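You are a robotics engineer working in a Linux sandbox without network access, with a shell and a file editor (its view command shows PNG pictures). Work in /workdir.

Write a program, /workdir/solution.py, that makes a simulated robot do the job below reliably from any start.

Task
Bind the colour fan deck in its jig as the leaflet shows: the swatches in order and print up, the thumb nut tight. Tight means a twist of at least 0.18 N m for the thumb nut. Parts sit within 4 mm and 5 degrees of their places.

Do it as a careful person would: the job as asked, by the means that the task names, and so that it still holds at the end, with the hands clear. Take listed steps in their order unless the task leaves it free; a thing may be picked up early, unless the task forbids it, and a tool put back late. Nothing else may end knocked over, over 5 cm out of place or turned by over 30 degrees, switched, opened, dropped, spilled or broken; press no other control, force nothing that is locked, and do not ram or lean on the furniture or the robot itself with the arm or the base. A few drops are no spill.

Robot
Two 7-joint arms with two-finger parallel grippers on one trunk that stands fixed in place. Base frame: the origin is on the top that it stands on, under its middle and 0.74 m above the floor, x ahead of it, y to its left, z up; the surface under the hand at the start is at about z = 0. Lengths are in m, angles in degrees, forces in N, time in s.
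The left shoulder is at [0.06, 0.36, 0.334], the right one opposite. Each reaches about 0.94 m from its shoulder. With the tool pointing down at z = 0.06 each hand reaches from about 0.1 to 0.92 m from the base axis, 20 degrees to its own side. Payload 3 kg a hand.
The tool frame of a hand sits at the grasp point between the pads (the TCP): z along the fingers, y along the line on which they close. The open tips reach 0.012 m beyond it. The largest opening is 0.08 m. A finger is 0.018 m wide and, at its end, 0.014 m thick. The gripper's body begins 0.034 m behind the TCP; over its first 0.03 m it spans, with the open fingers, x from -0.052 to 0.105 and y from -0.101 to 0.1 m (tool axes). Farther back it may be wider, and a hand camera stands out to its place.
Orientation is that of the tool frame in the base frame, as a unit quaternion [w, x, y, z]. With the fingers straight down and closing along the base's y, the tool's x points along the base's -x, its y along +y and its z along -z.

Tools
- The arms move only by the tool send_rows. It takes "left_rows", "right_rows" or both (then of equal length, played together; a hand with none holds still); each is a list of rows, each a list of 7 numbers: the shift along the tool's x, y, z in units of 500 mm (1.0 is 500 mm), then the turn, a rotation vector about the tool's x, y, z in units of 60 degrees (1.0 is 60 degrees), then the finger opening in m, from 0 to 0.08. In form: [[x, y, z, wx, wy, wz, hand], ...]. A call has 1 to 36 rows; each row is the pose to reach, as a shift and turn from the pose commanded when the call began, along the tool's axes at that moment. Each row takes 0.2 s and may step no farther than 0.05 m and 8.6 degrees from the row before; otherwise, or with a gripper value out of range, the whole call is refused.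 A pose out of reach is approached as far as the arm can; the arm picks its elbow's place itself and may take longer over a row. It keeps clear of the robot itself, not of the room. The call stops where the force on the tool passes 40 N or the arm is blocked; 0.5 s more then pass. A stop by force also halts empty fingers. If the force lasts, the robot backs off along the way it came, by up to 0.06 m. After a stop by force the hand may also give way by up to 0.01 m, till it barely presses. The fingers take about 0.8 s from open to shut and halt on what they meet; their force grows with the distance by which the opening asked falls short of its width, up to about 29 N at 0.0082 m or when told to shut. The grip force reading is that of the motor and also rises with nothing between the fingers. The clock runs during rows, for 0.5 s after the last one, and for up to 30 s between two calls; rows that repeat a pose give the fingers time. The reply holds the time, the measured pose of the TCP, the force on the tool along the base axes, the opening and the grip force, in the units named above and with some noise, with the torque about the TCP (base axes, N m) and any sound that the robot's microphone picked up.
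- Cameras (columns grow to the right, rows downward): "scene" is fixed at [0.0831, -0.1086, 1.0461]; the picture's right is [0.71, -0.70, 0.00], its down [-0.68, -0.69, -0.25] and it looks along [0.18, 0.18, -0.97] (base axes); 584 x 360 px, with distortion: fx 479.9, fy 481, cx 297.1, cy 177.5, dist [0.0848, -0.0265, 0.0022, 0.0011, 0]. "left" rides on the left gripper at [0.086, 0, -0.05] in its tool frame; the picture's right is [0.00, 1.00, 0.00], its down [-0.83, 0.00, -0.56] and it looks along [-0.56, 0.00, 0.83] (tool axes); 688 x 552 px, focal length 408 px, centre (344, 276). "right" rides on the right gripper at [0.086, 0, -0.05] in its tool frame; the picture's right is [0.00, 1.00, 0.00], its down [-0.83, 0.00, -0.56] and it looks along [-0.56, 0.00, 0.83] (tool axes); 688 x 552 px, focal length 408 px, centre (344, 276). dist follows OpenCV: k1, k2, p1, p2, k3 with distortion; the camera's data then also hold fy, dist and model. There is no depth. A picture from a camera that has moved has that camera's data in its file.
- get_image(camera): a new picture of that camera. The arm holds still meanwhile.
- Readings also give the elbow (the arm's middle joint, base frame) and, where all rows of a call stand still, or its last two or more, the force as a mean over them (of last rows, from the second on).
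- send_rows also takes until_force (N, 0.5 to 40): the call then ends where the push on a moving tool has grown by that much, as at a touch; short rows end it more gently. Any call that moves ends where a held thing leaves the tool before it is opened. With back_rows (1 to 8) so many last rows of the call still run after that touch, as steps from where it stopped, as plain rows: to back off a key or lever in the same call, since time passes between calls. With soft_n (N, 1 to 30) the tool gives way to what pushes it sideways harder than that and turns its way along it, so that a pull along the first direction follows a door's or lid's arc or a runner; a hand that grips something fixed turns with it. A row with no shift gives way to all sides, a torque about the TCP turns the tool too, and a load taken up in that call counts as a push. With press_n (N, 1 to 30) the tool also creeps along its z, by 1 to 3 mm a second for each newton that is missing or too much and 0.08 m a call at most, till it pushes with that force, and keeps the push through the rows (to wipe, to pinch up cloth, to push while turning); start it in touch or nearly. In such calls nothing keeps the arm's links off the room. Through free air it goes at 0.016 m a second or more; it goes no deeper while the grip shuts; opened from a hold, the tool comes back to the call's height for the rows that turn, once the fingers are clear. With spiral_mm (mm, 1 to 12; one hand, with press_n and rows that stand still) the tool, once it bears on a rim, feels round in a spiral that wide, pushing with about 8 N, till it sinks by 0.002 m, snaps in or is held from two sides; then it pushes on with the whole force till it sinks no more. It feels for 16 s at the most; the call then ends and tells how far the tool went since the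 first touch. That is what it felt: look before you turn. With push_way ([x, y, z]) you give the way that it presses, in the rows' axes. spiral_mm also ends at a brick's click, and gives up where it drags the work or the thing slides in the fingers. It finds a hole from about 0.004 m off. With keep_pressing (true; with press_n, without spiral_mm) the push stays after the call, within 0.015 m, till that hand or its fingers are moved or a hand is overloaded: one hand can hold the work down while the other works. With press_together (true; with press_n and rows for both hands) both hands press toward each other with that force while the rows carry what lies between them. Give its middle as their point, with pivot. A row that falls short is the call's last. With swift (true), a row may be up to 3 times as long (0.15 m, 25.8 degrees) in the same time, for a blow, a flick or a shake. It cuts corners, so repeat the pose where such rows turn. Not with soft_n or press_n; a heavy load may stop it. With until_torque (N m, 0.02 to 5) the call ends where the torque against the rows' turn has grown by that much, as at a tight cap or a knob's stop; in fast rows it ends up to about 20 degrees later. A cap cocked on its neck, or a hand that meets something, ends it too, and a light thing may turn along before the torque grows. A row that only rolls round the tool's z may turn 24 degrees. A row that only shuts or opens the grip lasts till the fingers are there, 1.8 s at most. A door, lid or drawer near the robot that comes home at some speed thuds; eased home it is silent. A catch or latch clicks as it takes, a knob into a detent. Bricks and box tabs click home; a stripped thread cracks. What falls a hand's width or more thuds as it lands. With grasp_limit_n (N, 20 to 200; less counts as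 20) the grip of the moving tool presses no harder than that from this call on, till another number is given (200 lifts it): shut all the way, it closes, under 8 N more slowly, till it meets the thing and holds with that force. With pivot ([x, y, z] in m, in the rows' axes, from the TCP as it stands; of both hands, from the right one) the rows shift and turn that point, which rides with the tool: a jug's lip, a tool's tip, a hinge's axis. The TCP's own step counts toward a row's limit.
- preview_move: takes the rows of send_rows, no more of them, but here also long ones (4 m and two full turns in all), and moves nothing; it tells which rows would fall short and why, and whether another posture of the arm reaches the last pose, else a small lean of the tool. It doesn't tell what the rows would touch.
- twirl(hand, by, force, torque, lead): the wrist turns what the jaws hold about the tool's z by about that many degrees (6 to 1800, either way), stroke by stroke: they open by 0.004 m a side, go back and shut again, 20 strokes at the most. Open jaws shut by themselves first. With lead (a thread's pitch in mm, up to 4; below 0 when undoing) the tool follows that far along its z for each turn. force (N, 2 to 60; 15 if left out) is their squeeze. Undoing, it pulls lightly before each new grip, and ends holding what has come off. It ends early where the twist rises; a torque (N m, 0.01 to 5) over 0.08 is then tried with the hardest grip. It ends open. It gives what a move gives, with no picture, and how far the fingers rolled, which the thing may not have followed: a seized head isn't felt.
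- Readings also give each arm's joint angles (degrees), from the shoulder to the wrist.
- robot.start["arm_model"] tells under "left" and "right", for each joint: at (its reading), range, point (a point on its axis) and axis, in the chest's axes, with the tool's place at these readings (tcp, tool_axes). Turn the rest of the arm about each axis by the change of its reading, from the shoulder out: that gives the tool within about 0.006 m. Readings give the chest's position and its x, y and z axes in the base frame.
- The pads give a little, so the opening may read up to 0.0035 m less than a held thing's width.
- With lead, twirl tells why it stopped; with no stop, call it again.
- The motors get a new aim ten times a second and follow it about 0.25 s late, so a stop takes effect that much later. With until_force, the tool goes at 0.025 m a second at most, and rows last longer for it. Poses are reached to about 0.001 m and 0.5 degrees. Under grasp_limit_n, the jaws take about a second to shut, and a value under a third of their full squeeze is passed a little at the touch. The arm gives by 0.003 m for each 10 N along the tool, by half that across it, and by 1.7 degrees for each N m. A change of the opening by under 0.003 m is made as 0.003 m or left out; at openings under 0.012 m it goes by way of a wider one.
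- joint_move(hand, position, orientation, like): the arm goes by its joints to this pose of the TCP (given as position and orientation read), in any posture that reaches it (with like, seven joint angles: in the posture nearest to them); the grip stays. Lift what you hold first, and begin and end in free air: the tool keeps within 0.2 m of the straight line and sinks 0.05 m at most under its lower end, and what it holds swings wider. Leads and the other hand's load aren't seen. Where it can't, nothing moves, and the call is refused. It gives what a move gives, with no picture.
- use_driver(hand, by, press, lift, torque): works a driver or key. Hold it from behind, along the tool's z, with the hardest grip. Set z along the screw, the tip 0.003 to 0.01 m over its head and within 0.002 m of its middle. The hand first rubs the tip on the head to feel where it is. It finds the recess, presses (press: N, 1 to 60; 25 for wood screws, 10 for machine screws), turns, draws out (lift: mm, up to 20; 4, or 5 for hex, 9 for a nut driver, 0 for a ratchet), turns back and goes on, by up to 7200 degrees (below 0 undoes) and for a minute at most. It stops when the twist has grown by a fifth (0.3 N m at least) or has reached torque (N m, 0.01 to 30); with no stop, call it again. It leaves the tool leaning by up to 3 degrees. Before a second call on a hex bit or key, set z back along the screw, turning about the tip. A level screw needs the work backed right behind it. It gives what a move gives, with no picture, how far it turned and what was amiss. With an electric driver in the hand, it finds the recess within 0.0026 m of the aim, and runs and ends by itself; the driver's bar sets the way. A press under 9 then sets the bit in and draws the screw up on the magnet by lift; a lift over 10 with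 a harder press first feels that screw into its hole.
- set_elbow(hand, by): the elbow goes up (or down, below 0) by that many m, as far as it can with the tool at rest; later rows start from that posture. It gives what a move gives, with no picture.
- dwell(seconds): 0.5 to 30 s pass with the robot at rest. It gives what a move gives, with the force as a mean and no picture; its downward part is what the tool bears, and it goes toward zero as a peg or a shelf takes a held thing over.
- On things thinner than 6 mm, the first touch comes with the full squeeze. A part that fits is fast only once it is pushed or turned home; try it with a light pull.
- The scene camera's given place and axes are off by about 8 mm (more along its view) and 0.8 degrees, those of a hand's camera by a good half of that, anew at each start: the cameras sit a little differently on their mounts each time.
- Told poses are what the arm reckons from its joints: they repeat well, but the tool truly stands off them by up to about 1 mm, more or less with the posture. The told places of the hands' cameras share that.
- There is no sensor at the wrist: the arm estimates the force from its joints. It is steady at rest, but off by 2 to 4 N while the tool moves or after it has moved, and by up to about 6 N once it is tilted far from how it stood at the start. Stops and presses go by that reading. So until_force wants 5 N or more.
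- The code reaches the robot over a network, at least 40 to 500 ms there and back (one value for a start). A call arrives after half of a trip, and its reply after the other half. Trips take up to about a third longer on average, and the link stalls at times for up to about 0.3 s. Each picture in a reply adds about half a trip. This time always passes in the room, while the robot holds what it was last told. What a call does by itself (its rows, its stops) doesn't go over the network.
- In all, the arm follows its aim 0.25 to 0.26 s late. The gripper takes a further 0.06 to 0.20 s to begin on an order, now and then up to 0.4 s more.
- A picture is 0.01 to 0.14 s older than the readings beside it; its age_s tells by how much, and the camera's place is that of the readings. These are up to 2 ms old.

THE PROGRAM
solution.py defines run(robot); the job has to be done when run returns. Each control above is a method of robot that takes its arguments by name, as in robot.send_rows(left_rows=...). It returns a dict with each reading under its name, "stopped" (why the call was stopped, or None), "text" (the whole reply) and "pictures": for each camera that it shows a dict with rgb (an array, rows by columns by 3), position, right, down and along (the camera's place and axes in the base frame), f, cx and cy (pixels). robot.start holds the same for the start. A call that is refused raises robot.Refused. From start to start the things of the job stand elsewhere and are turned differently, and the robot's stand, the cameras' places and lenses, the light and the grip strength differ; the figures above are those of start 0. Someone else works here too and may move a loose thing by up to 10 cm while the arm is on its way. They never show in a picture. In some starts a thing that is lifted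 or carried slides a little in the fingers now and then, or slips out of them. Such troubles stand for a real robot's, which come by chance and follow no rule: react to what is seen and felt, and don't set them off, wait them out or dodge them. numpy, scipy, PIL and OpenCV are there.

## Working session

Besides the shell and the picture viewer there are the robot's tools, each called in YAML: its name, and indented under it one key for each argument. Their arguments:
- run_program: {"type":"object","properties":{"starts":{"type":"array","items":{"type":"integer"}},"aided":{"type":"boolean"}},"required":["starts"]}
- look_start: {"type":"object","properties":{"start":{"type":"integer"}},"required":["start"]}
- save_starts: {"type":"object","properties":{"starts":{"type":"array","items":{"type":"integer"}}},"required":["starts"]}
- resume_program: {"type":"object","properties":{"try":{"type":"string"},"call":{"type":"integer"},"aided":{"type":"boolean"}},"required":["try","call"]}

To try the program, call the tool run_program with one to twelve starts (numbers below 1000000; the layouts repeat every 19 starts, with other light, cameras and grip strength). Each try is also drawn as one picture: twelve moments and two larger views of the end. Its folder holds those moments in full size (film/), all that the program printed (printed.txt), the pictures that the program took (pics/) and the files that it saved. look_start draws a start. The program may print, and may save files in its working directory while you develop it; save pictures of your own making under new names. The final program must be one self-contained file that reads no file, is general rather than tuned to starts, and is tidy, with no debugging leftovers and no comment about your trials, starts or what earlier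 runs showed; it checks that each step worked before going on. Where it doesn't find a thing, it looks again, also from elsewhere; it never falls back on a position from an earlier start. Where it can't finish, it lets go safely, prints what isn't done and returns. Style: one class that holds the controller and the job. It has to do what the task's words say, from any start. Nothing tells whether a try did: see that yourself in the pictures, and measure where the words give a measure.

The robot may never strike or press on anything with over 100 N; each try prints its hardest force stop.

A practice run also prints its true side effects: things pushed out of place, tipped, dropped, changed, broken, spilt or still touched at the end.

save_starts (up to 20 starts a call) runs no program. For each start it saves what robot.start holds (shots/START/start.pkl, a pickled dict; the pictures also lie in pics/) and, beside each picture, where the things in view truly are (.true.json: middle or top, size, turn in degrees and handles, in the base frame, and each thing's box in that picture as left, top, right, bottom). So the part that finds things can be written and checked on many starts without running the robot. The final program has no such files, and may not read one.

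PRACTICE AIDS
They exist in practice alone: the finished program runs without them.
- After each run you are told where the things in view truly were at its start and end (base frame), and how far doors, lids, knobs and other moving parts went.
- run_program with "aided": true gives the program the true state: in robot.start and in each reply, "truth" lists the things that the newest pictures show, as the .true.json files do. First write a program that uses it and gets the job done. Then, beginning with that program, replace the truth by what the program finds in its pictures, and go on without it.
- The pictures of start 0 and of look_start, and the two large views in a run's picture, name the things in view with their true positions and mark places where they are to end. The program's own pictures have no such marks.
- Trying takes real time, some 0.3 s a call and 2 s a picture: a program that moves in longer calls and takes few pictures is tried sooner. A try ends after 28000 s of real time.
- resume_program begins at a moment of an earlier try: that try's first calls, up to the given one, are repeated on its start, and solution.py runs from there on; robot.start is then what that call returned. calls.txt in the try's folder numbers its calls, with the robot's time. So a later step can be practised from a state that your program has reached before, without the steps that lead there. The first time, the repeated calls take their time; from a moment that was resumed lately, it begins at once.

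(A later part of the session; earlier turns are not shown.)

View /tmp/m0.png

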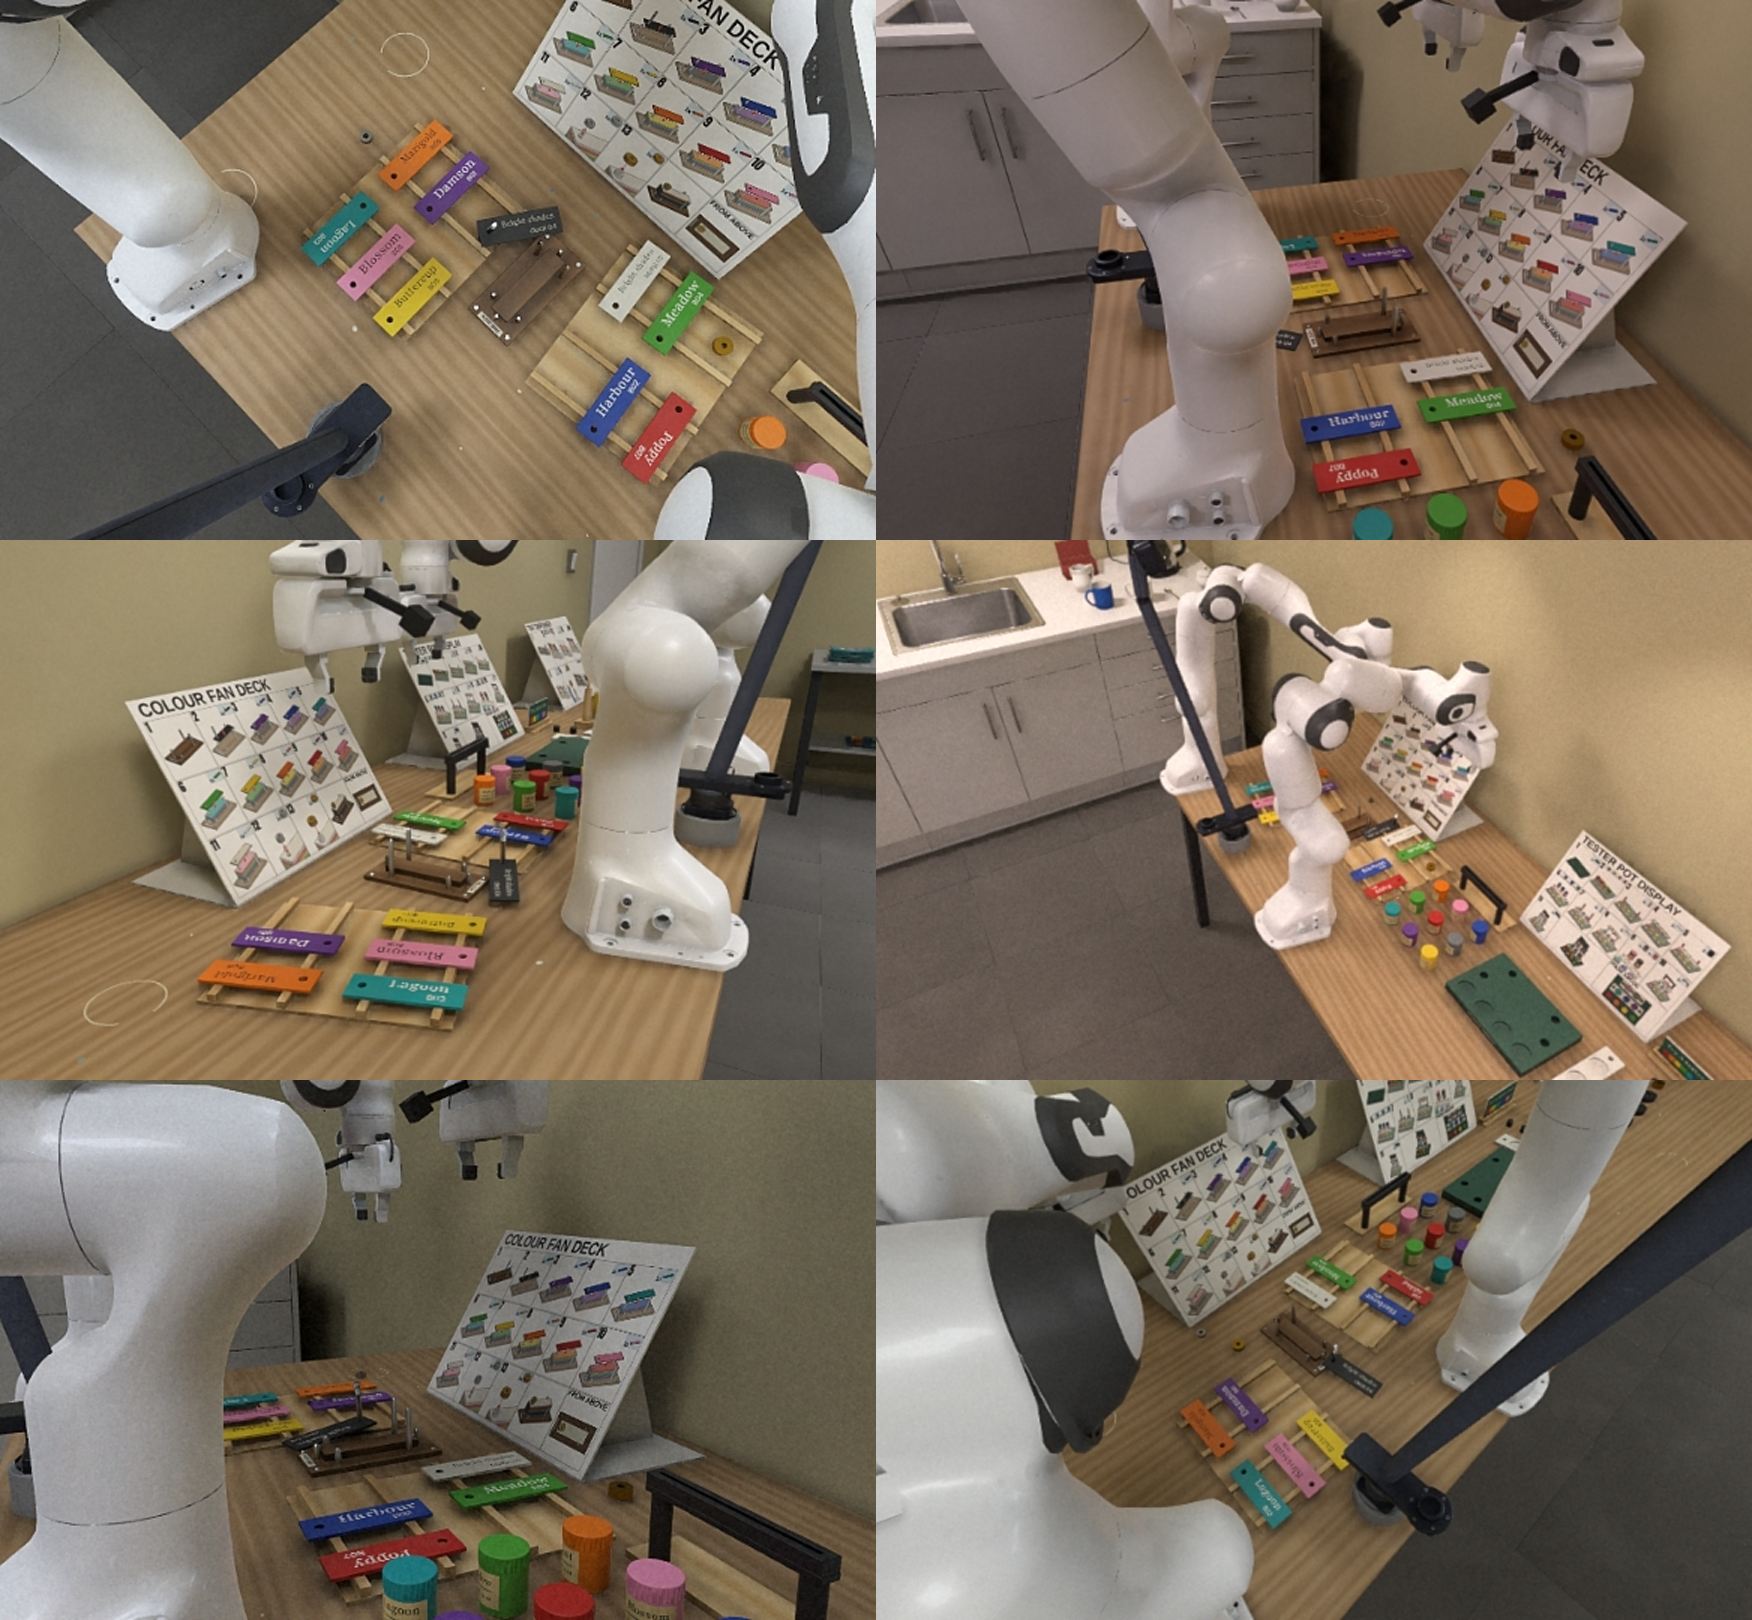

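View /tmp/m6.png

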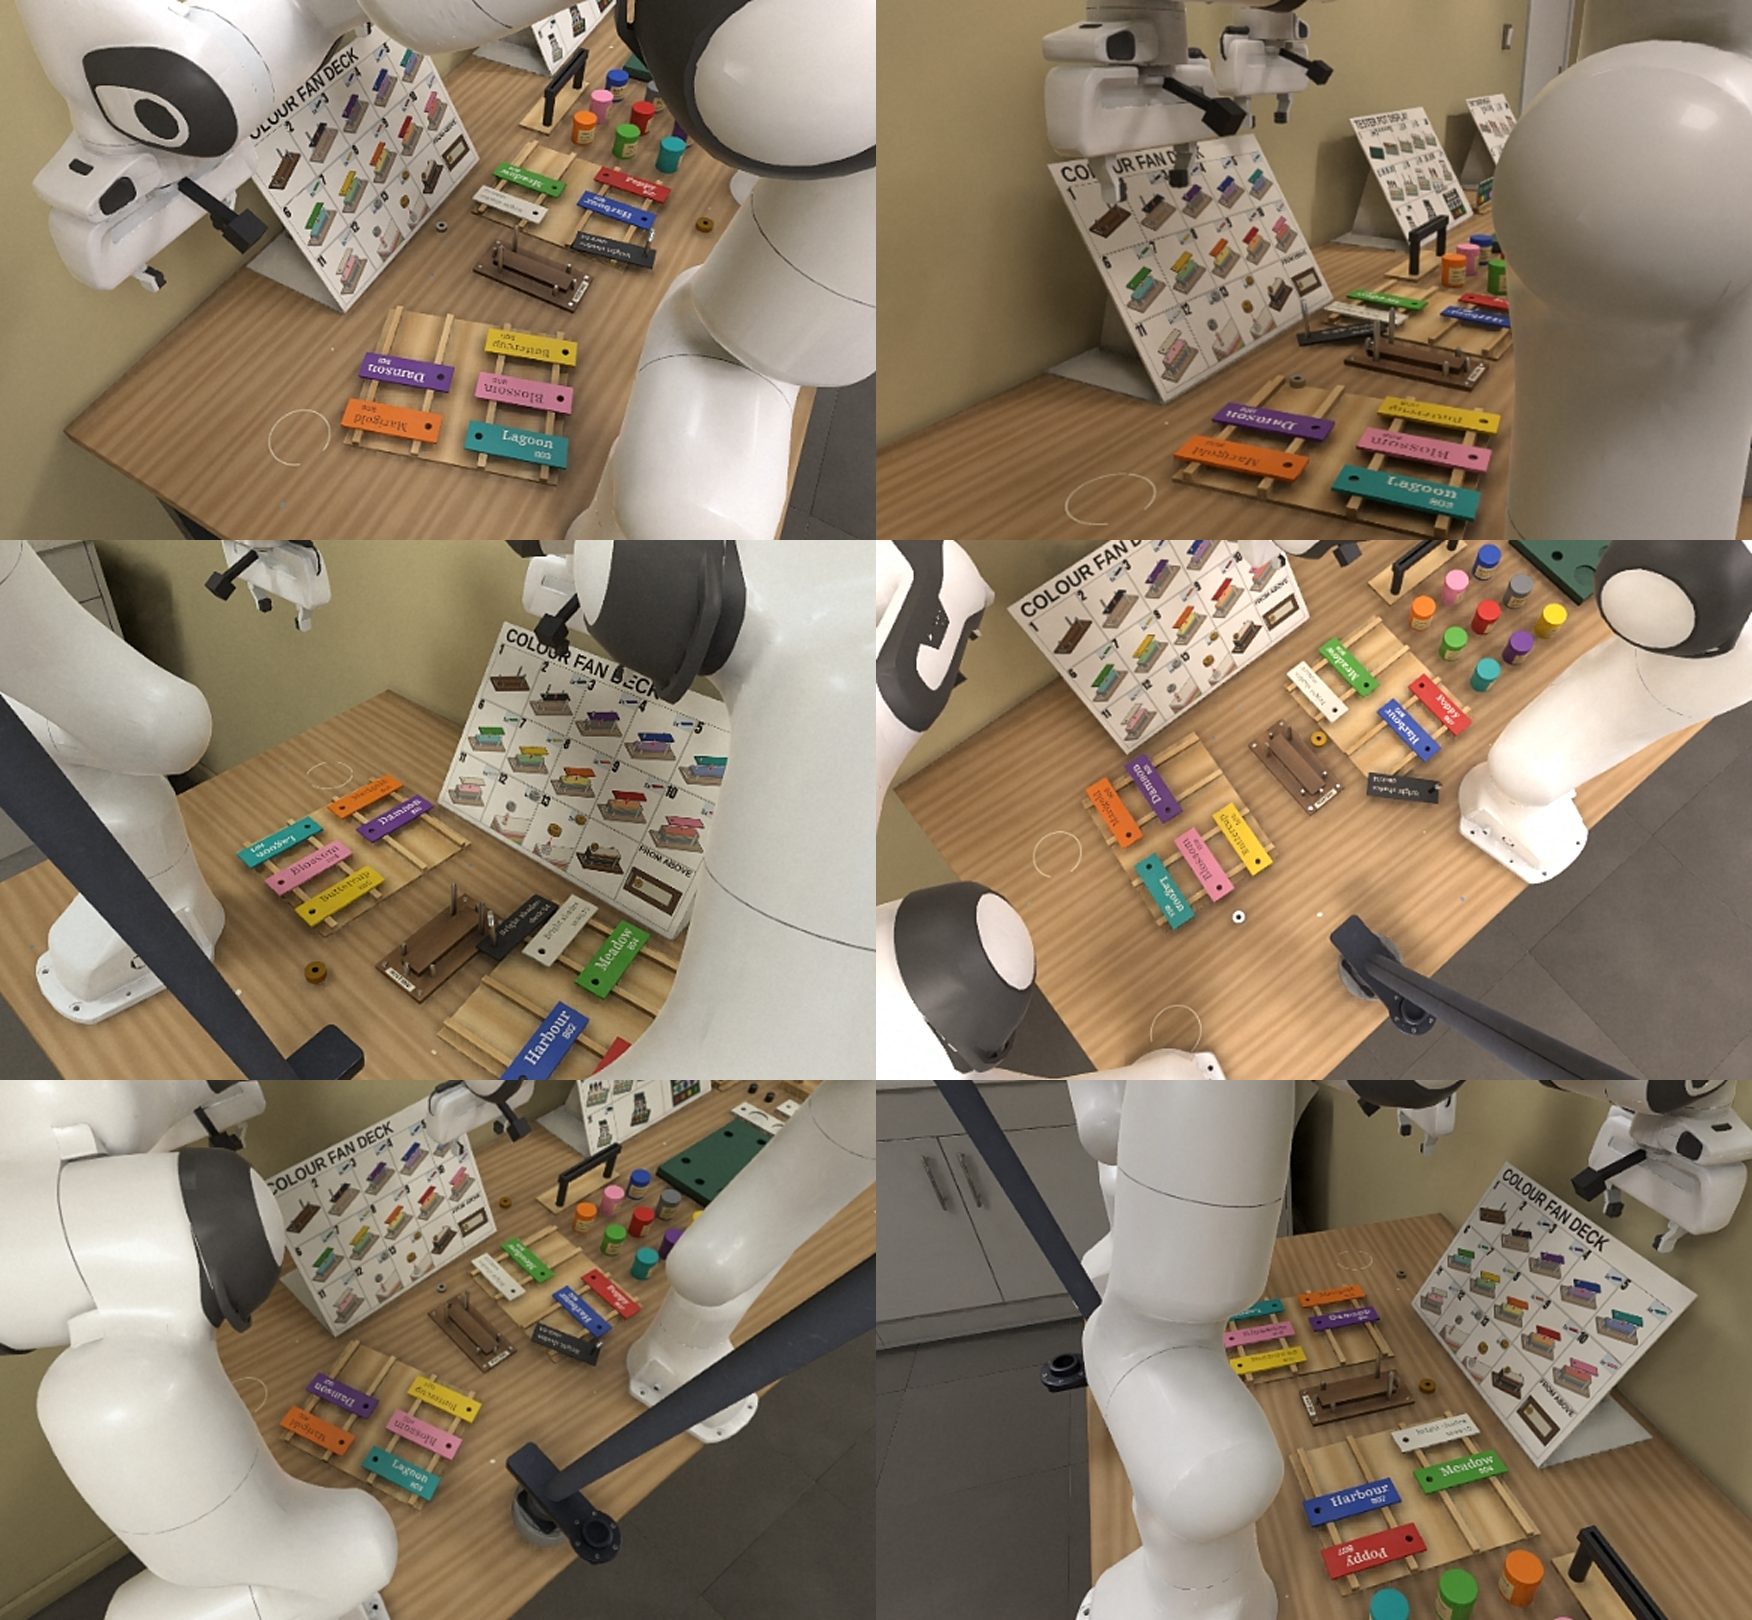

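```bash
cd /workdir; python3 -c "
import json,pickle,collections
T=collections.defaultdict(dict)
for i in range(20):
    for c in ('scene','left','right'):
        for t in json.load(open(f'shots/{i}/pics/000_{c}.true.json'))['things']:
            n=t['name']
            if 'board' in n: n+= ' L' if t['centre'][1]>0 else ' R'
            T[n][i]=t
print(list(T))
for n in T:
    if n in ('back cover','spacer collar','thumb nut','leaflet','ribbed drying board L','ribbed drying board R','purple swatch','red swatch') or 'jig' in n:
        print(n)
        for i,t in T[n].items(): print('  ',i,t['centre'],t['yaw'],t['tilt'],t['foot_top_z'])
for i in range(20):
    d=pickle.load(open(f'shots/{i}/start.pkl','rb'))
    print(i,d['left_position'],d['right_position'],d['left_orientation'],d['pictures']['left']['f'],d['pictures']['right']['f'],d['pictures']['left']['rgb'].shape, d['arm_model']['left']['point'][0], list(d['pictures']['left']))
"
```

```text
['back cover', 'purple swatch', 'blue swatch', 'teal swatch', 'green swatch', 'yellow swatch', 'orange swatch', 'red swatch', 'pink swatch', 'front cover', 'spacer collar', 'thumb nut', 'leaflet', 'ribbed drying board L', 'ribbed drying board R', 'orange tester pot', 'sign arch', 'arch holder', 'pink tester pot', 'green tester pot']
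back cover
   0 [0.391, 0.036, 0.044] -124.0 8 [0.007, 0.08]
   1 [0.132, -0.098, 0.031] -120.0 0 [0.0, 0.061]
   2 [0.226, 0.343, 0.042] 24.0 3 [0.009, 0.076]
   3 [0.414, -0.187, 0.035] 92.0 16 [0.0, 0.07]
   4 [0.305, 0.037, 0.043] 107.0 4 [0.008, 0.077]
   5 [0.199, -0.147, 0.035] 98.0 4 [0.0, 0.07]
   6 [0.243, -0.081, 0.045] -81.0 0 [0.014, 0.075]
   7 [0.464, -0.115, 0.038] 125.0 7 [0.0, 0.076]
   8 [0.368, 0.019, 0.042] -91.0 9 [0.008, 0.077]
   9 [0.178, -0.243, 0.039] -47.0 9 [0.0, 0.079]
   10 [0.194, -0.242, 0.045] -58.0 14 [0.0, 0.089]
   12 [0.21, -0.117, 0.039] -11.0 7 [0.0, 0.077]
   14 [0.121, 0.118, 0.031] 23.0 0 [0.0, 0.061]
   15 [0.365, 0.124, 0.045] -134.0 0 [0.014, 0.075]
   16 [0.265, -0.236, 0.044] -131.0 9 [0.004, 0.084]
   17 [0.368, -0.058, 0.031] -83.0 0 [0.0, 0.061]
   18 [0.159, -0.066, 0.035] -95.0 4 [0.0, 0.071]
   19 [0.391, 0.036, 0.044] -124.0 8 [0.007, 0.08]
purple swatch
   0 [0.363, 0.155, 0.016] -89.0 0 [0.014, 0.018]
   1 [0.373, 0.059, 0.016] -90.0 0 [0.014, 0.018]
   2 [0.385, 0.619, 0.016] -74.0 0 [0.014, 0.018]
   3 [0.336, 0.077, 0.016] -99.0 0 [0.014, 0.018]
   4 [0.375, 0.161, 0.016] -90.0 0 [0.014, 0.018]
   5 [0.302, 0.059, 0.016] -94.0 0 [0.014, 0.018]
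   6 [0.403, 0.278, 0.016] -72.0 0 [0.014, 0.018]
   7 [0.404, 0.157, 0.016] -82.0 0 [0.014, 0.018]
   8 [0.41, 0.29, 0.016] -94.0 0 [0.014, 0.018]
   9 [0.459, 0.082, 0.016] -96.0 0 [0.014, 0.018]
   10 [0.362, 0.138, 0.016] -65.0 0 [0.014, 0.018]
   11 [0.379, 0.108, 0.016] -91.0 0 [0.014, 0.018]
   12 [0.357, 0.138, 0.016] -91.0 0 [0.014, 0.018]
   13 [0.438, 0.162, 0.016] -91.0 0 [0.014, 0.018]
   14 [0.389, 0.171, 0.016] -97.0 0 [0.014, 0.018]
   15 [0.351, 0.218, 0.016] -90.0 0 [0.014, 0.018]
   16 [0.444, 0.106, 0.016] -82.0 0 [0.014, 0.018]
   17 [0.411, 0.119, 0.016] -74.0 0 [0.014, 0.018]
   18 [0.315, 0.154, 0.016] -97.0 0 [0.014, 0.018]
   19 [0.363, 0.155, 0.016] -89.0 0 [0.014, 0.018]
red swatch
   0 [0.305, -0.301, 0.016] 96.0 0 [0.014, 0.018]
   1 [0.213, -0.395, 0.016] 89.0 0 [0.014, 0.018]
   2 [0.273, 0.105, 0.016] 90.0 0 [0.014, 0.018]
   3 [0.288, -0.391, 0.016] 90.0 0 [0.014, 0.018]
   4 [0.261, -0.303, 0.016] 89.0 0 [0.014, 0.018]
   5 [0.269, -0.403, 0.016] 94.0 0 [0.014, 0.018]
   6 [0.273, -0.245, 0.016] 90.0 0 [0.014, 0.018]
   7 [0.293, -0.336, 0.016] 87.0 0 [0.014, 0.018]
   8 [0.255, -0.195, 0.016] 95.0 0 [0.014, 0.018]
   9 [0.254, -0.397, 0.016] 90.0 0 [0.014, 0.018]
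   10 [0.234, -0.394, 0.016] 88.0 0 [0.014, 0.018]
   11 [0.258, -0.352, 0.016] 91.0 0 [0.014, 0.018]
   12 [0.243, -0.352, 0.016] 88.0 0 [0.014, 0.018]
   13 [0.227, -0.291, 0.016] 86.0 0 [0.014, 0.018]
   14 [0.24, -0.297, 0.016] 89.0 0 [0.014, 0.018]
   15 [0.133, -0.212, 0.016] 80.0 0 [0.014, 0.018]
   16 [0.239, -0.4, 0.016] 90.0 0 [0.014, 0.018]
   17 [0.253, -0.39, 0.016] 90.0 0 [0.014, 0.018]
   18 [0.25, -0.303, 0.016] 91.0 0 [0.014, 0.018]
   19 [0.305, -0.301, 0.016] 96.0 0 [0.014, 0.018]
spacer collar
   0 [0.332, 0.31, 0.005] -29.0 0 [0.0, 0.009]
   2 [0.216, 0.395, 0.005] -92.0 0 [0.0, 0.009]
   3 [0.466, -0.045, 0.005] -99.0 0 [0.0, 0.009]
   4 [0.454, 0.344, 0.005] 0.0 0 [0.0, 0.009]
   5 [0.5, 0.004, 0.005] 96.0 0 [0.0, 0.009]
   6 [0.512, 0.0, 0.005] 147.0 0 [0.0, 0.009]
   7 [0.437, 0.05, 0.01] 142.0 0 [0.005, 0.014]
   9 [0.196, 0.109, 0.005] -31.0 0 [0.0, 0.009]
   10 [0.453, -0.151, 0.005] -150.0 0 [0.0, 0.009]
   11 [0.545, 0.229, 0.005] -103.0 0 [0.0, 0.009]
   12 [0.129, -0.118, 0.005] 4.0 0 [0.0, 0.009]
   13 [0.283, 0.037, 0.005] 106.0 0 [0.0, 0.009]
   14 [0.399, 0.022, 0.005] -17.0 0 [0.0, 0.009]
   15 [0.468, 0.324, 0.005] 43.0 0 [0.0, 0.009]
   16 [0.479, -0.137, 0.005] -133.0 0 [0.0, 0.009]
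   17 [0.204, -0.131, 0.005] -3.0 0 [0.0, 0.009]
   18 [0.431, 0.112, 0.005] 42.0 0 [0.0, 0.009]
   19 [0.332, 0.31, 0.005] -29.0 0 [0.0, 0.009]
thumb nut
   0 [0.464, -0.284, 0.012] 96.0 0 [0.005, 0.018]
   1 [0.483, -0.401, 0.007] 16.0 0 [0.0, 0.013]
   3 [0.448, -0.39, 0.012] 90.0 0 [0.005, 0.018]
   4 [0.544, -0.266, 0.007] -44.0 0 [0.0, 0.013]
   5 [0.418, -0.03, 0.007] -98.0 0 [0.0, 0.013]
   6 [0.138, -0.215, 0.007] -45.0 0 [0.0, 0.013]
   8 [0.142, 0.155, 0.007] 49.0 0 [0.0, 0.013]
   9 [0.346, -0.192, 0.007] -120.0 0 [0.0, 0.013]
   10 [0.556, -0.407, 0.007] 77.0 0 [0.0, 0.013]
   11 [0.451, -0.096, 0.007] -20.0 0 [0.0, 0.013]
   12 [0.404, -0.336, 0.012] -112.0 0 [0.005, 0.018]
   13 [0.501, 0.002, 0.007] -101.0 0 [0.0, 0.013]
   14 [0.475, -0.034, 0.007] -64.0 0 [0.0, 0.013]
   15 [0.422, -0.255, 0.007] -56.0 0 [0.0, 0.013]
   16 [0.399, -0.4, 0.012] 90.0 0 [0.005, 0.018]
   17 [0.579, -0.427, 0.007] -144.0 0 [0.0, 0.013]
   18 [0.434, -0.077, 0.007] -159.0 0 [0.0, 0.013]
   19 [0.464, -0.284, 0.012] 96.0 0 [0.005, 0.018]
leaflet
   0 [0.638, -0.011, 0.133] -91.0 0 [0.0, 0.265]
   1 [0.566, -0.118, 0.133] -91.0 0 [0.0, 0.265]
   3 [0.623, -0.095, 0.133] -90.0 0 [0.0, 0.265]
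   4 [0.618, -0.009, 0.133] -89.0 0 [0.0, 0.265]
   5 [0.633, -0.195, 0.133] -88.0 0 [0.0, 0.265]
   6 [0.639, 0.02, 0.133] -90.0 0 [0.0, 0.265]
   7 [0.644, -0.051, 0.133] -90.0 0 [0.0, 0.265]
   8 [0.589, 0.07, 0.133] -90.0 0 [0.0, 0.265]
   9 [0.639, -0.13, 0.133] -90.0 0 [0.0, 0.265]
   10 [0.59, -0.125, 0.133] -87.0 0 [0.0, 0.265]
   11 [0.622, -0.079, 0.133] -89.0 0 [0.0, 0.265]
   12 [0.598, -0.067, 0.133] -88.0 0 [0.0, 0.265]
   13 [0.636, -0.092, 0.133] -91.0 0 [0.0, 0.265]
   14 [0.636, 0.009, 0.133] -93.0 0 [0.0, 0.265]
   15 [0.634, 0.118, 0.133] -86.0 0 [0.0, 0.265]
   16 [0.637, -0.123, 0.133] -88.0 0 [0.0, 0.265]
   17 [0.62, -0.133, 0.133] -94.0 0 [0.0, 0.265]
   18 [0.593, 0.01, 0.133] -90.0 0 [0.0, 0.265]
   19 [0.638, -0.011, 0.133] -91.0 0 [0.0, 0.265]
ribbed drying board L
   0 [0.283, 0.153, 0.007] -89.0 0 [0.0, 0.014]
   1 [0.293, 0.058, 0.007] -90.0 0 [0.0, 0.014]
   4 [0.295, 0.161, 0.007] -90.0 0 [0.0, 0.014]
   6 [0.327, 0.253, 0.007] -72.0 0 [0.0, 0.014]
   7 [0.325, 0.146, 0.007] -82.0 0 [0.0, 0.014]
   8 [0.33, 0.296, 0.007] -94.0 0 [0.0, 0.014]
   11 [0.299, 0.109, 0.007] -91.0 0 [0.0, 0.014]
   12 [0.277, 0.14, 0.007] -91.0 0 [0.0, 0.014]
   13 [0.358, 0.163, 0.007] -91.0 0 [0.0, 0.014]
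   14 [0.309, 0.181, 0.007] -97.0 0 [0.0, 0.014]
ribbed drying board R
   0 [0.376, -0.218, 0.007] -84.0 0 [0.0, 0.014]
   1 [0.294, -0.321, 0.007] -91.0 0 [0.0, 0.014]
   3 [0.367, -0.315, 0.007] -90.0 0 [0.0, 0.014]
   4 [0.343, -0.229, 0.007] -91.0 0 [0.0, 0.014]
   5 [0.344, -0.322, 0.007] -86.0 0 [0.0, 0.014]
   6 [0.353, -0.17, 0.007] -90.0 0 [0.0, 0.014]
   7 [0.376, -0.265, 0.007] -93.0 0 [0.0, 0.014]
   8 [0.328, -0.113, 0.007] -85.0 0 [0.0, 0.014]
   9 [0.334, -0.322, 0.007] -90.0 0 [0.0, 0.014]
   10 [0.317, -0.323, 0.007] -92.0 0 [0.0, 0.014]
   12 [0.325, -0.279, 0.007] -92.0 0 [0.0, 0.014]
   13 [0.312, -0.222, 0.007] -94.0 0 [0.0, 0.014]
   16 [0.319, -0.325, 0.007] -90.0 0 [0.0, 0.014]
   17 [0.333, -0.315, 0.007] -90.0 0 [0.0, 0.014]
   18 [0.329, -0.227, 0.007] -89.0 0 [0.0, 0.014]
   19 [0.376, -0.218, 0.007] -84.0 0 [0.0, 0.014]
0 [0.5696, 0.3424, 0.2635] [0.622, -0.1366, 0.3638] [0.0, 0.0, 1.0, 0.0] 407.6 407.6 (552, 688, 3) [0.06, 0.36, 0.0] ['position', 'right', 'down', 'along', 'f', 'cx', 'cy', 'age_s', 'rgb']
1 [0.475, 0.0994, 0.3588] [0.461, -0.2547, 0.338] [0.001, 0.0, 1.0, 0.0] 407.6 407.6 (552, 688, 3) [0.06, 0.36, 0.0] ['position', 'right', 'down', 'along', 'f', 'cx', 'cy', 'age_s', 'rgb']
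2 [0.36, 0.5108, 0.312] [0.5247, 0.0219, 0.2781] [0.0, 0.0, 1.0, 0.0] 407.6 407.6 (552, 688, 3) [0.06, 0.36, 0.0] ['position', 'right', 'down', 'along', 'f', 'cx', 'cy', 'age_s', 'rgb']
3 [0.5511, 0.0977, 0.2634] [0.5281, -0.3533, 0.3514] [0.0, 0.0, 1.0, 0.0] 407.6 407.6 (552, 688, 3) [0.06, 0.36, 0.0] ['position', 'right', 'down', 'along', 'f', 'cx', 'cy', 'age_s', 'rgb']
4 [0.4707, 0.3208, 0.2912] [0.4805, -0.0696, 0.3555] [0.0, 0.0, 1.0, 0.0] 407.6 407.6 (552, 688, 3) [0.06, 0.36, 0.0] ['position', 'right', 'down', 'along', 'f', 'cx', 'cy', 'age_s', 'rgb']
5 [0.5245, 0.1497, 0.3222] [0.5846, -0.3087, 0.2766] [0.0, 0.0, 1.0, 0.0] 407.6 407.6 (552, 688, 3) [0.06, 0.36, 0.0] ['position', 'right', 'down', 'along', 'f', 'cx', 'cy', 'age_s', 'rgb']
6 [0.5507, 0.4196, 0.3084] [0.6432, -0.0607, 0.3169] [0.002, 0.0, 1.0, 0.0] 407.6 407.6 (552, 688, 3) [0.06, 0.36, 0.0] ['position', 'right', 'down', 'along', 'f', 'cx', 'cy', 'age_s', 'rgb']
7 [0.5151, 0.2007, 0.2673] [0.6291, -0.1899, 0.2986] [0.0, 0.0, 1.0, 0.0] 407.6 407.6 (552, 688, 3) [0.06, 0.36, 0.0] ['position', 'right', 'down', 'along', 'f', 'cx', 'cy', 'age_s', 'rgb']
8 [0.4181, 0.5252, 0.2776] [0.5425, 0.0633, 0.3191] [0.0, -0.001, 1.0, 0.0] 407.6 407.6 (552, 688, 3) [0.06, 0.36, 0.0] ['position', 'right', 'down', 'along', 'f', 'cx', 'cy', 'age_s', 'rgb']
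9 [0.6613, 0.18, 0.3069] [0.5162, -0.3046, 0.2656] [0.0, 0.0, 1.0, -0.001] 407.6 407.6 (552, 688, 3) [0.06, 0.36, 0.0] ['position', 'right', 'down', 'along', 'f', 'cx', 'cy', 'age_s', 'rgb']
10 [0.6392, 0.1343, 0.3462] [0.5025, -0.2725, 0.2704] [0.0, 0.0, 1.0, 0.0] 407.6 407.6 (552, 688, 3) [0.06, 0.36, 0.0] ['position', 'right', 'down', 'along', 'f', 'cx', 'cy', 'age_s', 'rgb']
11 [0.5512, 0.2386, 0.2822] [0.664, -0.1838, 0.31] [0.0, 0.0, 1.0, 0.0] 407.6 407.6 (552, 688, 3) [0.06, 0.36, 0.0] ['position', 'right', 'down', 'along', 'f', 'cx', 'cy', 'age_s', 'rgb']
12 [0.5903, 0.2965, 0.2665] [0.5729, -0.2428, 0.3435] [0.0, 0.0, 1.0, 0.0] 407.6 407.6 (552, 688, 3) [0.06, 0.36, 0.0] ['position', 'right', 'down', 'along', 'f', 'cx', 'cy', 'age_s', 'rgb']
13 [0.4668, 0.3513, 0.2901] [0.6041, -0.0918, 0.2699] [0.001, 0.0, 1.0, 0.0] 407.6 407.6 (552, 688, 3) [0.06, 0.36, 0.0] ['position', 'right', 'down', 'along', 'f', 'cx', 'cy', 'age_s', 'rgb']
14 [0.5036, 0.4292, 0.3081] [0.6046, -0.0366, 0.3129] [0.0, 0.0, 1.0, 0.0] 407.6 407.6 (552, 688, 3) [0.06, 0.36, 0.0] ['position', 'right', 'down', 'along', 'f', 'cx', 'cy', 'age_s', 'rgb']
15 [0.4791, 0.4707, 0.3299] [0.6003, 0.0102, 0.3008] [0.001, 0.0, 1.0, 0.0] 407.6 407.6 (552, 688, 3) [0.06, 0.36, 0.0] ['position', 'right', 'down', 'along', 'f', 'cx', 'cy', 'age_s', 'rgb']
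16 [0.5498, 0.171, 0.3473] [0.47, -0.3035, 0.3206] [0.001, 0.0, 1.0, 0.0] 407.6 407.6 (552, 688, 3) [0.06, 0.36, 0.0] ['position', 'right', 'down', 'along', 'f', 'cx', 'cy', 'age_s', 'rgb']
17 [0.6445, 0.2621, 0.3211] [0.5226, -0.2838, 0.2887] [0.0, 0.0, 1.0, 0.0] 407.6 407.6 (552, 688, 3) [0.06, 0.36, 0.0] ['position', 'right', 'down', 'along', 'f', 'cx', 'cy', 'age_s', 'rgb']
18 [0.5482, 0.3183, 0.307] [0.59, -0.199, 0.3137] [0.0, 0.001, 1.0, 0.0] 407.6 407.6 (552, 688, 3) [0.06, 0.36, 0.0] ['position', 'right', 'down', 'along', 'f', 'cx', 'cy', 'age_s', 'rgb']
19 [0.4598, 0.3341, 0.3483] [0.5969, -0.1581, 0.3025] [0.0, 0.0, 1.0, 0.001] 407.6 407.6 (552, 688, 3) [0.06, 0.36, 0.0] ['position', 'right', 'down', 'along', 'f', 'cx', 'cy', 'age_s', 'rgb']
```

```bash
mkdir -p /workdir/dev; cd /workdir; cat > dev/base.py <<'EOF'
import numpy as np, cv2, pickle
from scipy.spatial.transform import Rotation as Rot

def down(yaw=0.0, pitch=0.0):
    """Tool orientation: fingers down, camera toward the robot at yaw 0; pitch > 0 tips the fingers forward."""
    return (Rot.from_euler('z', yaw, degrees=True) * Rot.from_euler('y', 180 - pitch, degrees=True)).as_matrix()

class Ctl:
    def __init__(s, robot):
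        s.r = robot; s.last = robot.start; s.n = 0
    def pose(s, h):
        w, x, y, z = s.last[h + '_orientation']
        return np.array(s.last[h + '_position']), Rot.from_quat([x, y, z, w]).as_matrix()
    def move(s, h, p, R=None, grip=None, step=0.045, **kw):
        p0, R0 = s.pose(h)
        R = R0 if R is None else R
        if grip is not None: setattr(s, 'g' + h, grip)
        g = getattr(s, 'g' + h, 0.08)
        d = R0.T @ (np.array(p) - p0); w = Rot.from_matrix(R0.T @ R).as_rotvec(degrees=True)
        n = int(max(1, np.ceil(np.linalg.norm(d) / step), np.ceil(np.linalg.norm(w) / 8)))
        rows = [list(d * k / n / 0.5) + list(w * k / n / 60) + [g] for k in range(1, n + 1)]
        rows += [rows[-1]] * kw.pop('hold', 1)
        s.last = s.r.send_rows(**{h + '_rows': [[float(v) for v in r] for r in rows]}, **kw)
        p1, R1 = s.pose(h)
        print(h, 'to', np.round(p, 4), 'err mm', np.round((p1 - p) * 1000, 1), 'deg', np.round(Rot.from_matrix(R1 @ R.T).as_rotvec(degrees=True), 2), s.last['stopped'], s.last[h + '_force'], s.last[h+'_opening'], s.last[h + '_joint angles'], s.last['clock'])
        return s.last
    def pic(s, h, name=None):
        r = s.r.get_image(camera=h)
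        p = dict(r['pictures'][h]); p['reply'] = {k: v for k, v in r.items() if k != 'pictures'}; p['last'] = {k: v for k, v in s.last.items() if k != 'pictures'}
        pickle.dump(p, open(f'v{s.n:03d}_{name or h}.pkl', 'wb')); s.n += 1
        return p
    def look(s, h, target, dist, yaw=0, pitch=0, name=None):
        R = down(yaw, pitch)
        along = R @ np.array([-0.5619, 0, 0.8273])
        cam = np.array(target) - along * dist
        s.move(h, cam - R @ np.array([0.086, 0, -0.05]), R)
        return s.pic(h, name)
EOF
cat dev/base.py > solution.py; cat >> solution.py <<'EOF'

def run(robot):
    c = Ctl(robot)
    c.move('left', [0.4, 0.42, 0.3])
    print(c.last['text']); print(list(c.last), list(c.last['pictures']))
    c.move('right', [0.45, -0.1, 0.35])
    c.look('right', [0.62, -0.01, 0.135], 0.30, 0, 20, 'leaf')
    print(c.r.get_image(camera='scene')['text'])
    c.look('right', [0.655, 0.12, 0.19], 0.17, 0, 20, 'leaf')
    c.look('right', [0.59, 0.10, 0.07], 0.17, 0, 20, 'leaf')
    c.look('right', [0.58, -0.12, 0.06], 0.16, 0, 20, 'leaf')
    c.move('right', [0.4, -0.05, 0.2])
    c.look('right', [0.33, -0.03, 0.0], 0.25, 0, -34, 'jig')
    c.look('right', [0.33, -0.03, 0.0], 0.22, 0, 0, 'jig')
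    c.look('right', [0.33, -0.03, 0.0], 0.22, 90, 0, 'jig')
    c.look('right', [0.33, -0.03, 0.03], 0.22, 90, 30, 'jig')
    c.look('right', [0.464, -0.284, 0.01], 0.16, 0, 0, 'nut')
    c.look('right', [0.35, -0.2, 0.0], 0.45, 0, -34, 'over')
    c.move('right', [0.4, -0.3, 0.3], down())
    c.look('left', [0.332, 0.31, 0.0], 0.16, 0, 0, 'collar')
    c.look('left', [0.33, 0.2, 0.0], 0.45, 0, -34, 'over')
EOF
```

```text
(no output)
```

run_program:
  starts: [0]
  aided: true

```text
start 0: the program ran to its end; ended at 34 s after 29 calls; force stops 0; side effects: none; picture: runs/003_start0/film.png
truly, at the start (base frame, m): back cover middle [0.391, 0.036, 0.044], turned -124.0 degrees; purple swatch middle [0.363, 0.155, 0.016], turned -89.0 degrees; blue swatch middle [0.297, -0.227, 0.016], turned -84.0 degrees; teal swatch middle [0.202, 0.227, 0.016], turned 91.0 degrees; green swatch middle [0.456, -0.209, 0.016], turned -84.0 degrees; yellow swatch middle [0.205, 0.077, 0.016], turned -89.0 degrees; orange swatch middle [0.362, 0.23, 0.016], turned -89.0 degrees; red swatch middle [0.305, -0.301, 0.016], turned 96.0 degrees; pink swatch middle [0.203, 0.152, 0.016], turned -89.0 degrees; front cover middle [0.448, -0.135, 0.016], turned -84.0 degrees; spacer collar middle [0.332, 0.31, 0.005], turned -29.0 degrees; thumb nut middle [0.464, -0.284, 0.012], turned 96.0 degrees; leaflet middle [0.638, -0.011, 0.133], turned -91.0 degrees; ribbed drying board middle [0.283, 0.153, 0.007], turned -89.0 degrees; ribbed drying board middle [0.376, -0.218, 0.007], turned -84.0 degrees
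truly, at the end (base frame, m): back cover middle [0.391, 0.036, 0.044], turned -124.0 degrees; purple swatch middle [0.363, 0.155, 0.016], turned -89.0 degrees; blue swatch middle [0.297, -0.227, 0.016], turned -84.0 degrees; teal swatch middle [0.202, 0.227, 0.016], turned 91.0 degrees; green swatch middle [0.456, -0.209, 0.016], turned -84.0 degrees; yellow swatch middle [0.205, 0.077, 0.016], turned -89.0 degrees; orange swatch middle [0.362, 0.23, 0.016], turned -89.0 degrees; red swatch middle [0.305, -0.301, 0.016], turned 96.0 degrees; pink swatch middle [0.203, 0.152, 0.016], turned -89.0 degrees; front cover middle [0.448, -0.135, 0.016], turned -84.0 degrees; spacer collar middle [0.332, 0.31, 0.005], turned -29.0 degrees; thumb nut middle [0.464, -0.284, 0.012], turned 96.0 degrees; orange tester pot middle [0.404, -0.391, 0.026], turned -120.0 degrees; green tester pot middle [0.322, -0.391, 0.026], turned -105.0 degrees; sign arch middle [0.479, -0.47, 0.048], turned -90.0 degrees; ribbed drying board middle [0.376, -0.218, 0.007], turned -84.0 degrees
 'right_elbow', "left joints allow a turn about the tool's z of", 'chest position', 'chest axes', 'truth', 'pictures'] []
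right to [ 0.45 -0.1   0.35] err mm [-0.1  0.   0. ] deg [ 0.   -0.11 -0.11] None [0.6, 0.3, 1.1] 0.0799 [22.7, -14.6, 10.3, 131.7, 2.9, 62.6, 31.5] 3.3
right to [ 0.4746 -0.01    0.293 ] err mm [-0.2 -0.4  0.2] deg [-0.11  0.19 -0.02] None [-0.4, -0.8, 0.0] 0.0799 [22.0, -4.4, 20.2, 134.1, -19.9, 36.9, 57.0] 4.7
taken
right to [0.6151 0.12   0.2719] err mm [-0.2  0.1  0.2] deg [-0.09  0.19 -0.13] None [0.4, -0.7, 0.0] 0.0799 [27.8, 30.2, 18.7, 90.5, -30.4, 49.6, 60.8] 6.6
right to [0.5501 0.1    0.1519] err mm [ 0.2  1.  -0.1] deg [ 0.32 -0.17  0.17] None [0.2, 0.6, 0.0] 0.0799 [31.4, 30.3, 13.8, 108.4, -39.7, 32.6, 74.5] 8.2
right to [ 0.5482 -0.12    0.1361] err mm [ 0.9 -0.8  0.5] deg [ 0.15  0.08 -0.21] None [0.1, 0.2, 1.7] 0.0799 [16.7, 15.0, 6.1, 137.0, -44.4, 13.0, 64.6] 10.1
right to [ 0.4  -0.05  0.2 ] err mm [-1.1  0.3 -0.6] deg [-0.11 -0.23 -0.02] None [-0.3, 0.5, 0.6] 0.0799 [27.0, -6.3, 15.9, 152.0, -32.7, 22.3, 72.3] 11.7
right to [ 0.3725 -0.03    0.1605] err mm [-0.  -0.3  0.1] deg [0.21 0.08 0.3 ] None [0.1, -0.6, -0.4] 0.0799 [27.9, 14.4, 11.2, 126.4, 19.5, 68.0, 27.1] 13.8
right to [ 0.2924 -0.03    0.132 ] err mm [ 0.7  0.  -0.5] deg [-0.57 -0.11  0.23] None [1.8, -0.2, 0.0] 0.0799 [37.5, -0.7, 17.4, 155.4, -0.4, 25.7, 55.1] 15.7
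right to [ 0.33   -0.0676  0.132 ] err mm [-0.6 -0.3  0.6] deg [0.24 0.08 0.  ] None [-0.5, 0.9, -0.1] 0.0799 [35.2, -1.9, 12.3, 156.9, 1.7, 24.9, -44.1] 18.9
right to [ 0.33   -0.1286  0.1255] err mm [-0.6 -0.5 -0.3] deg [-0.1  -0.21 -0.14] None [1.4, 1.8, -0.3] 0.0799 [42.9, -6.3, -1.5, 164.0, 86.5, 21.7, -130.8] 20.6
right to [ 0.4601 -0.284   0.0924] err mm [-0.5 -0.1 -0.8] deg [ 0.    0.11 -0.23] None [-0.7, 0.1, -0.5] 0.0799 [38.4, 7.9, -25.4, 154.5, 10.7, 18.8, 3.2] 23.9
right to [ 0.3919 -0.2     0.3605] err mm [ 0.7 -0.3 -0.1] deg [0.03 0.08 0.11] None [-0.4, 0.9, 0.9] 0.0799 [42.2, -12.5, -21.3, 125.8, 7.9, 97.7, 21.4] 26.1
right to [ 0.4 -0.3  0.3] err mm [0.2 0.3 0.3] deg [0.   0.23 0.  ] None [0.9, 0.3, 0.4] 0.0799 [32.9, -37.1, -22.3, 156.1, -15.2, 59.9, 22.6] 27.9
left to [0.3281 0.31   0.0824] err mm [-0.7  0.2 -0.1] deg [0.11 0.   0.  ] None [-0.5, 0.1, -0.4] 0.0799 [-55.3, -48.5, 94.2, 170.2, 85.6, 48.5, -42.2] 31.5
left to [0.3719 0.2    0.3605] err mm [0.3 1.1 0.7] deg [-0.11 -0.17  0.03] None [-2.4, 1.7, -1.4] 0.0799 [-58.4, -43.2, 63.7, 126.2, 32.1, 112.5, -11.7] 33.7
```

```bash
cd /workdir/runs/003_start0; ls . pics; head -40 printed.txt; cat calls.txt | cut -c1-200 | head -8; cat > /workdir/dev/mont.py <<'EOF'
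import sys, cv2, numpy as np, glob
def mont(files, out, cols=2, scale=1.0):
    ims=[cv2.imread(f) if isinstance(f,str) else f for f in files]
    h=max(i.shape[0] for i in ims); w=max(i.shape[1] for i in ims)
    o=[]
    for f,i in zip(files,ims):
        c=np.zeros((h,w,3),np.uint8); c[:i.shape[0],:i.shape[1]]=i
        c=cv2.resize(c,None,fx=scale,fy=scale,interpolation=cv2.INTER_CUBIC if scale>1 else cv2.INTER_AREA)
        if isinstance(f,str): cv2.putText(c,'/'.join(f.split('/')[-3:]).replace('pics/',''),(4,14),0,0.45,(0,255,255),1)
        o.append(c)
    while len(o)%cols: o.append(o[0]*0)
    cv2.imwrite(out,np.vstack([np.hstack(o[j:j+cols]) for j in range(0,len(o),cols)]))
if __name__=='__main__':
    mont(sys.argv[4:],sys.argv[1],int(sys.argv[2]),float(sys.argv[3]))
EOF
f=($(ls pics/*right.png pics/*left.png | grep -v 000_ | sort)); echo ${f[@]}
python3 /workdir/dev/mont.py /tmp/a.png 2 1.4 ${f[@]:0:4}; python3 /workdir/dev/mont.py /tmp/b.png 2 1.4 ${f[@]:4:4};  python3 /workdir/dev/mont.py /tmp/c.png 2 1.2 ${f[@]:8:4}
```

```text
.:
calls.txt
film
film.png
pics
printed.txt
solution.py
v000_leaf.pkl
v001_leaf.pkl
v002_leaf.pkl
v003_leaf.pkl
v004_jig.pkl
v005_jig.pkl
v006_jig.pkl
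v007_jig.pkl
v008_nut.pkl
v009_over.pkl
v010_collar.pkl
v011_over.pkl

pics:
000_left.json
000_left.png
000_right.json
000_right.png
000_scene.json
000_scene.png
004_right.json
004_right.png
005_scene.json
005_scene.png
007_right.json
007_right.png
009_right.json
009_right.png
012_right.json
012_right.png
015_right.json
015_right.png
018_right.json
018_right.png
020_right.json
020_right.png
022_right.json
022_right.png
025_right.json
025_right.png
027_right.json
027_right.png
031_left.json
031_left.png
033_left.json
033_left.png
left to [0.4  0.42 0.3 ] err mm [0.  0.2 0.1] deg [0. 0. 0.] None [-0.3, 0.9, -0.9] 0.0799 [-3.8, -34.9, -6.1, 156.7, -4.1, 58.0, -6.6] 1.8
clock: 1.8
left_position: [0.4, 0.4202, 0.3001]
left_orientation: [0.0, 0.0, 1.0, 0.0]
left_force: [-0.3, 0.9, -0.9]
left_wrist_torque: [-0.13, 0.0, 0.07]
left_opening: 0.0799
left_grip_force: 0.0
left_joint angles: [-3.8, -34.9, -6.1, 156.7, -4.1, 58.0, -6.6]
left_elbow: [-0.0538, 0.361, 0.64]
right_position: [0.622, -0.1364, 0.3637]
right_orientation: [0.0, 0.0, 1.0, 0.0]
right_force: [0.1, 0.4, -0.1]
right_wrist_torque: [-0.06, 0.0, -0.04]
right_opening: 0.0799
right_grip_force: 0.1
right_joint angles: [17.5, 8.7, 4.5, 102.7, -0.7, 68.6, 22.2]
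right_elbow: [0.181, -0.315, 0.6339]
left joints allow a turn about the tool's z of: [250.0, -180.0]
chest position: [0.0, -0.0001, 0.3341]
chest axes: [[1.0, 0.0002, 0.0], [-0.0002, 1.0, 0.0], [0.0, 0.0, 1.0]]
['stopped', 'text', 'clock', 'left_position', 'left_orientation', 'left_force', 'left_wrist_torque', 'left_opening', 'left_grip_force', 'left_joint angles', 'left_elbow', 'right_position', 'right_orientation', 'right_force', 'right_wrist_torque', 'right_opening', 'right_grip_force', 'right_joint angles', 'right_elbow', "left joints allow a turn about the tool's z of", 'chest position', 'chest axes', 'truth', 'pictures'] []
right to [ 0.45 -0.1   0.35] err mm [-0.1  0.   0. ] deg [ 0.   -0.11 -0.11] None [0.6, 0.3, 1.1] 0.0799 [22.7, -14.6, 10.3, 131.7, 2.9, 62.6, 31.5] 3.3
right to [ 0.4746 -0.01    0.293 ] err mm [-0.2 -0.4  0.2] deg [-0.11  0.19 -0.02] None [-0.4, -0.8, 0.0] 0.0799 [22.0, -4.4, 20.2, 134.1, -19.9, 36.9, 57.0] 4.7
taken
right to [0.6151 0.12   0.2719] err mm [-0.2  0.1  0.2] deg [-0.09  0.19 -0.13] None [0.4, -0.7, 0.0] 0.0799 [27.8, 30.2, 18.7, 90.5, -30.4, 49.6, 60.8] 6.6
right to [0.5501 0.1    0.1519] err mm [ 0.2  1.  -0.1] deg [ 0.32 -0.17  0.17] None [0.2, 0.6, 0.0] 0.0799 [31.4, 30.3, 13.8, 108.4, -39.7, 32.6, 74.5] 8.2
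right to [ 0.5482 -0.12    0.1361] err mm [ 0.9 -0.8  0.5] deg [ 0.15  0.08 -0.21] None [0.1, 0.2, 1.7] 0.0799 [16.7, 15.0, 6.1, 137.0, -44.4, 13.0, 64.6] 10.1
right to [ 0.4  -0.05  0.2 ] err mm [-1.1  0.3 -0.6] deg [-0.11 -0.23 -0.02] None [-0.3, 0.5, 0.6] 0.0799 [27.0, -6.3, 15.9, 152.0, -32.7, 22.3, 72.3] 11.7
right to [ 0.3725 -0.03    0.1605] err mm [-0.  -0.3  0.1] deg [0.21 0.08 0.3 ] None [0.1, -0.6, -0.4] 0.0799 [27.9, 14.4, 11.2, 126.4, 19.5, 68.0, 27.1] 13.8
right to [ 0.2924 -0.03    0.132 ] err mm [ 0.7  0.  -0.5] deg [-0.57 -0.11  0.23] None [1.8, -0.2, 0.0] 0.0799 [37.5, -0.7, 17.4, 155.4, -0.4, 25.7, 55.1] 15.7
right to [ 0.33   -0.0676  0.132 ] err mm [-0.6 -0.3  0.6] deg [0.24 0.08 0.  ] None [-0.5, 0.9, -0.1] 0.0799 [35.2, -1.9, 12.3, 156.9, 1.7, 24.9, -44.1] 18.9
right to [ 0.33   -0.1286  0.1255] err mm [-0.6 -0.5 -0.3] deg [-0.1  -0.21 -0.14] None [1.4, 1.8, -0.3] 0.0799 [42.9, -6.3, -1.5, 164.0, 86.5, 21.7, -130.8] 20.6
right to [ 0.4601 -0.284   0.0924] err mm [-0.5 -0.1 -0.8] deg [ 0.    0.11 -0.23] None [-0.7, 0.1, -0.5] 0.0799 [38.4, 7.9, -25.4, 154.5, 10.7, 18.8, 3.2] 23.9
right to [ 0.3919 -0.2     0.3605] err mm [ 0.7 -0.3 -0.1] deg [0.03 0.08 0.11] None [-0.4, 0.9, 0.9] 0.0799 [42.2, -12.5, -21.3, 125.8, 7.9, 97.7, 21.4] 26.1
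right to [ 0.4 -0.3  0.3] err mm [0.2 0.3 0.3] deg [0.   0.23 0.  ] None [0.9, 0.3, 0.4] 0.0799 [32.9, -37.1, -22.3, 156.1, -15.2, 59.9, 22.6] 27.9
left to [0.3281 0.31   0.0824] err mm [-0.7  0.2 -0.1] deg [0.11 0.   0.  ] None [-0.5, 0.1, -0.4] 0.0799 [-55.3, -48.5, 94.2, 170.2, 85.6, 48.5, -42.2] 31.5
left to [0.3719 0.2    0.3605] err mm [0.3 1.1 0.7] deg [-0.11 -0.17  0.03] None [-2.4, 1.7, -1.4] 0.0799 [-58.4, -43.2, 63.7, 126.2, 32.1, 112.5, -11.7] 33.7
1 1.8 s send_rows
2 3.3 s send_rows
3 4.7 s send_rows
4 4.7 s get_image
5 4.8 s get_image
6 6.6 s send_rows
7 6.6 s get_image
8 8.2 s send_rows
pics/004_right.png pics/007_right.png pics/009_right.png pics/012_right.png pics/015_right.png pics/018_right.png pics/020_right.png pics/022_right.png pics/025_right.png pics/027_right.png pics/031_left.png pics/033_left.png
```

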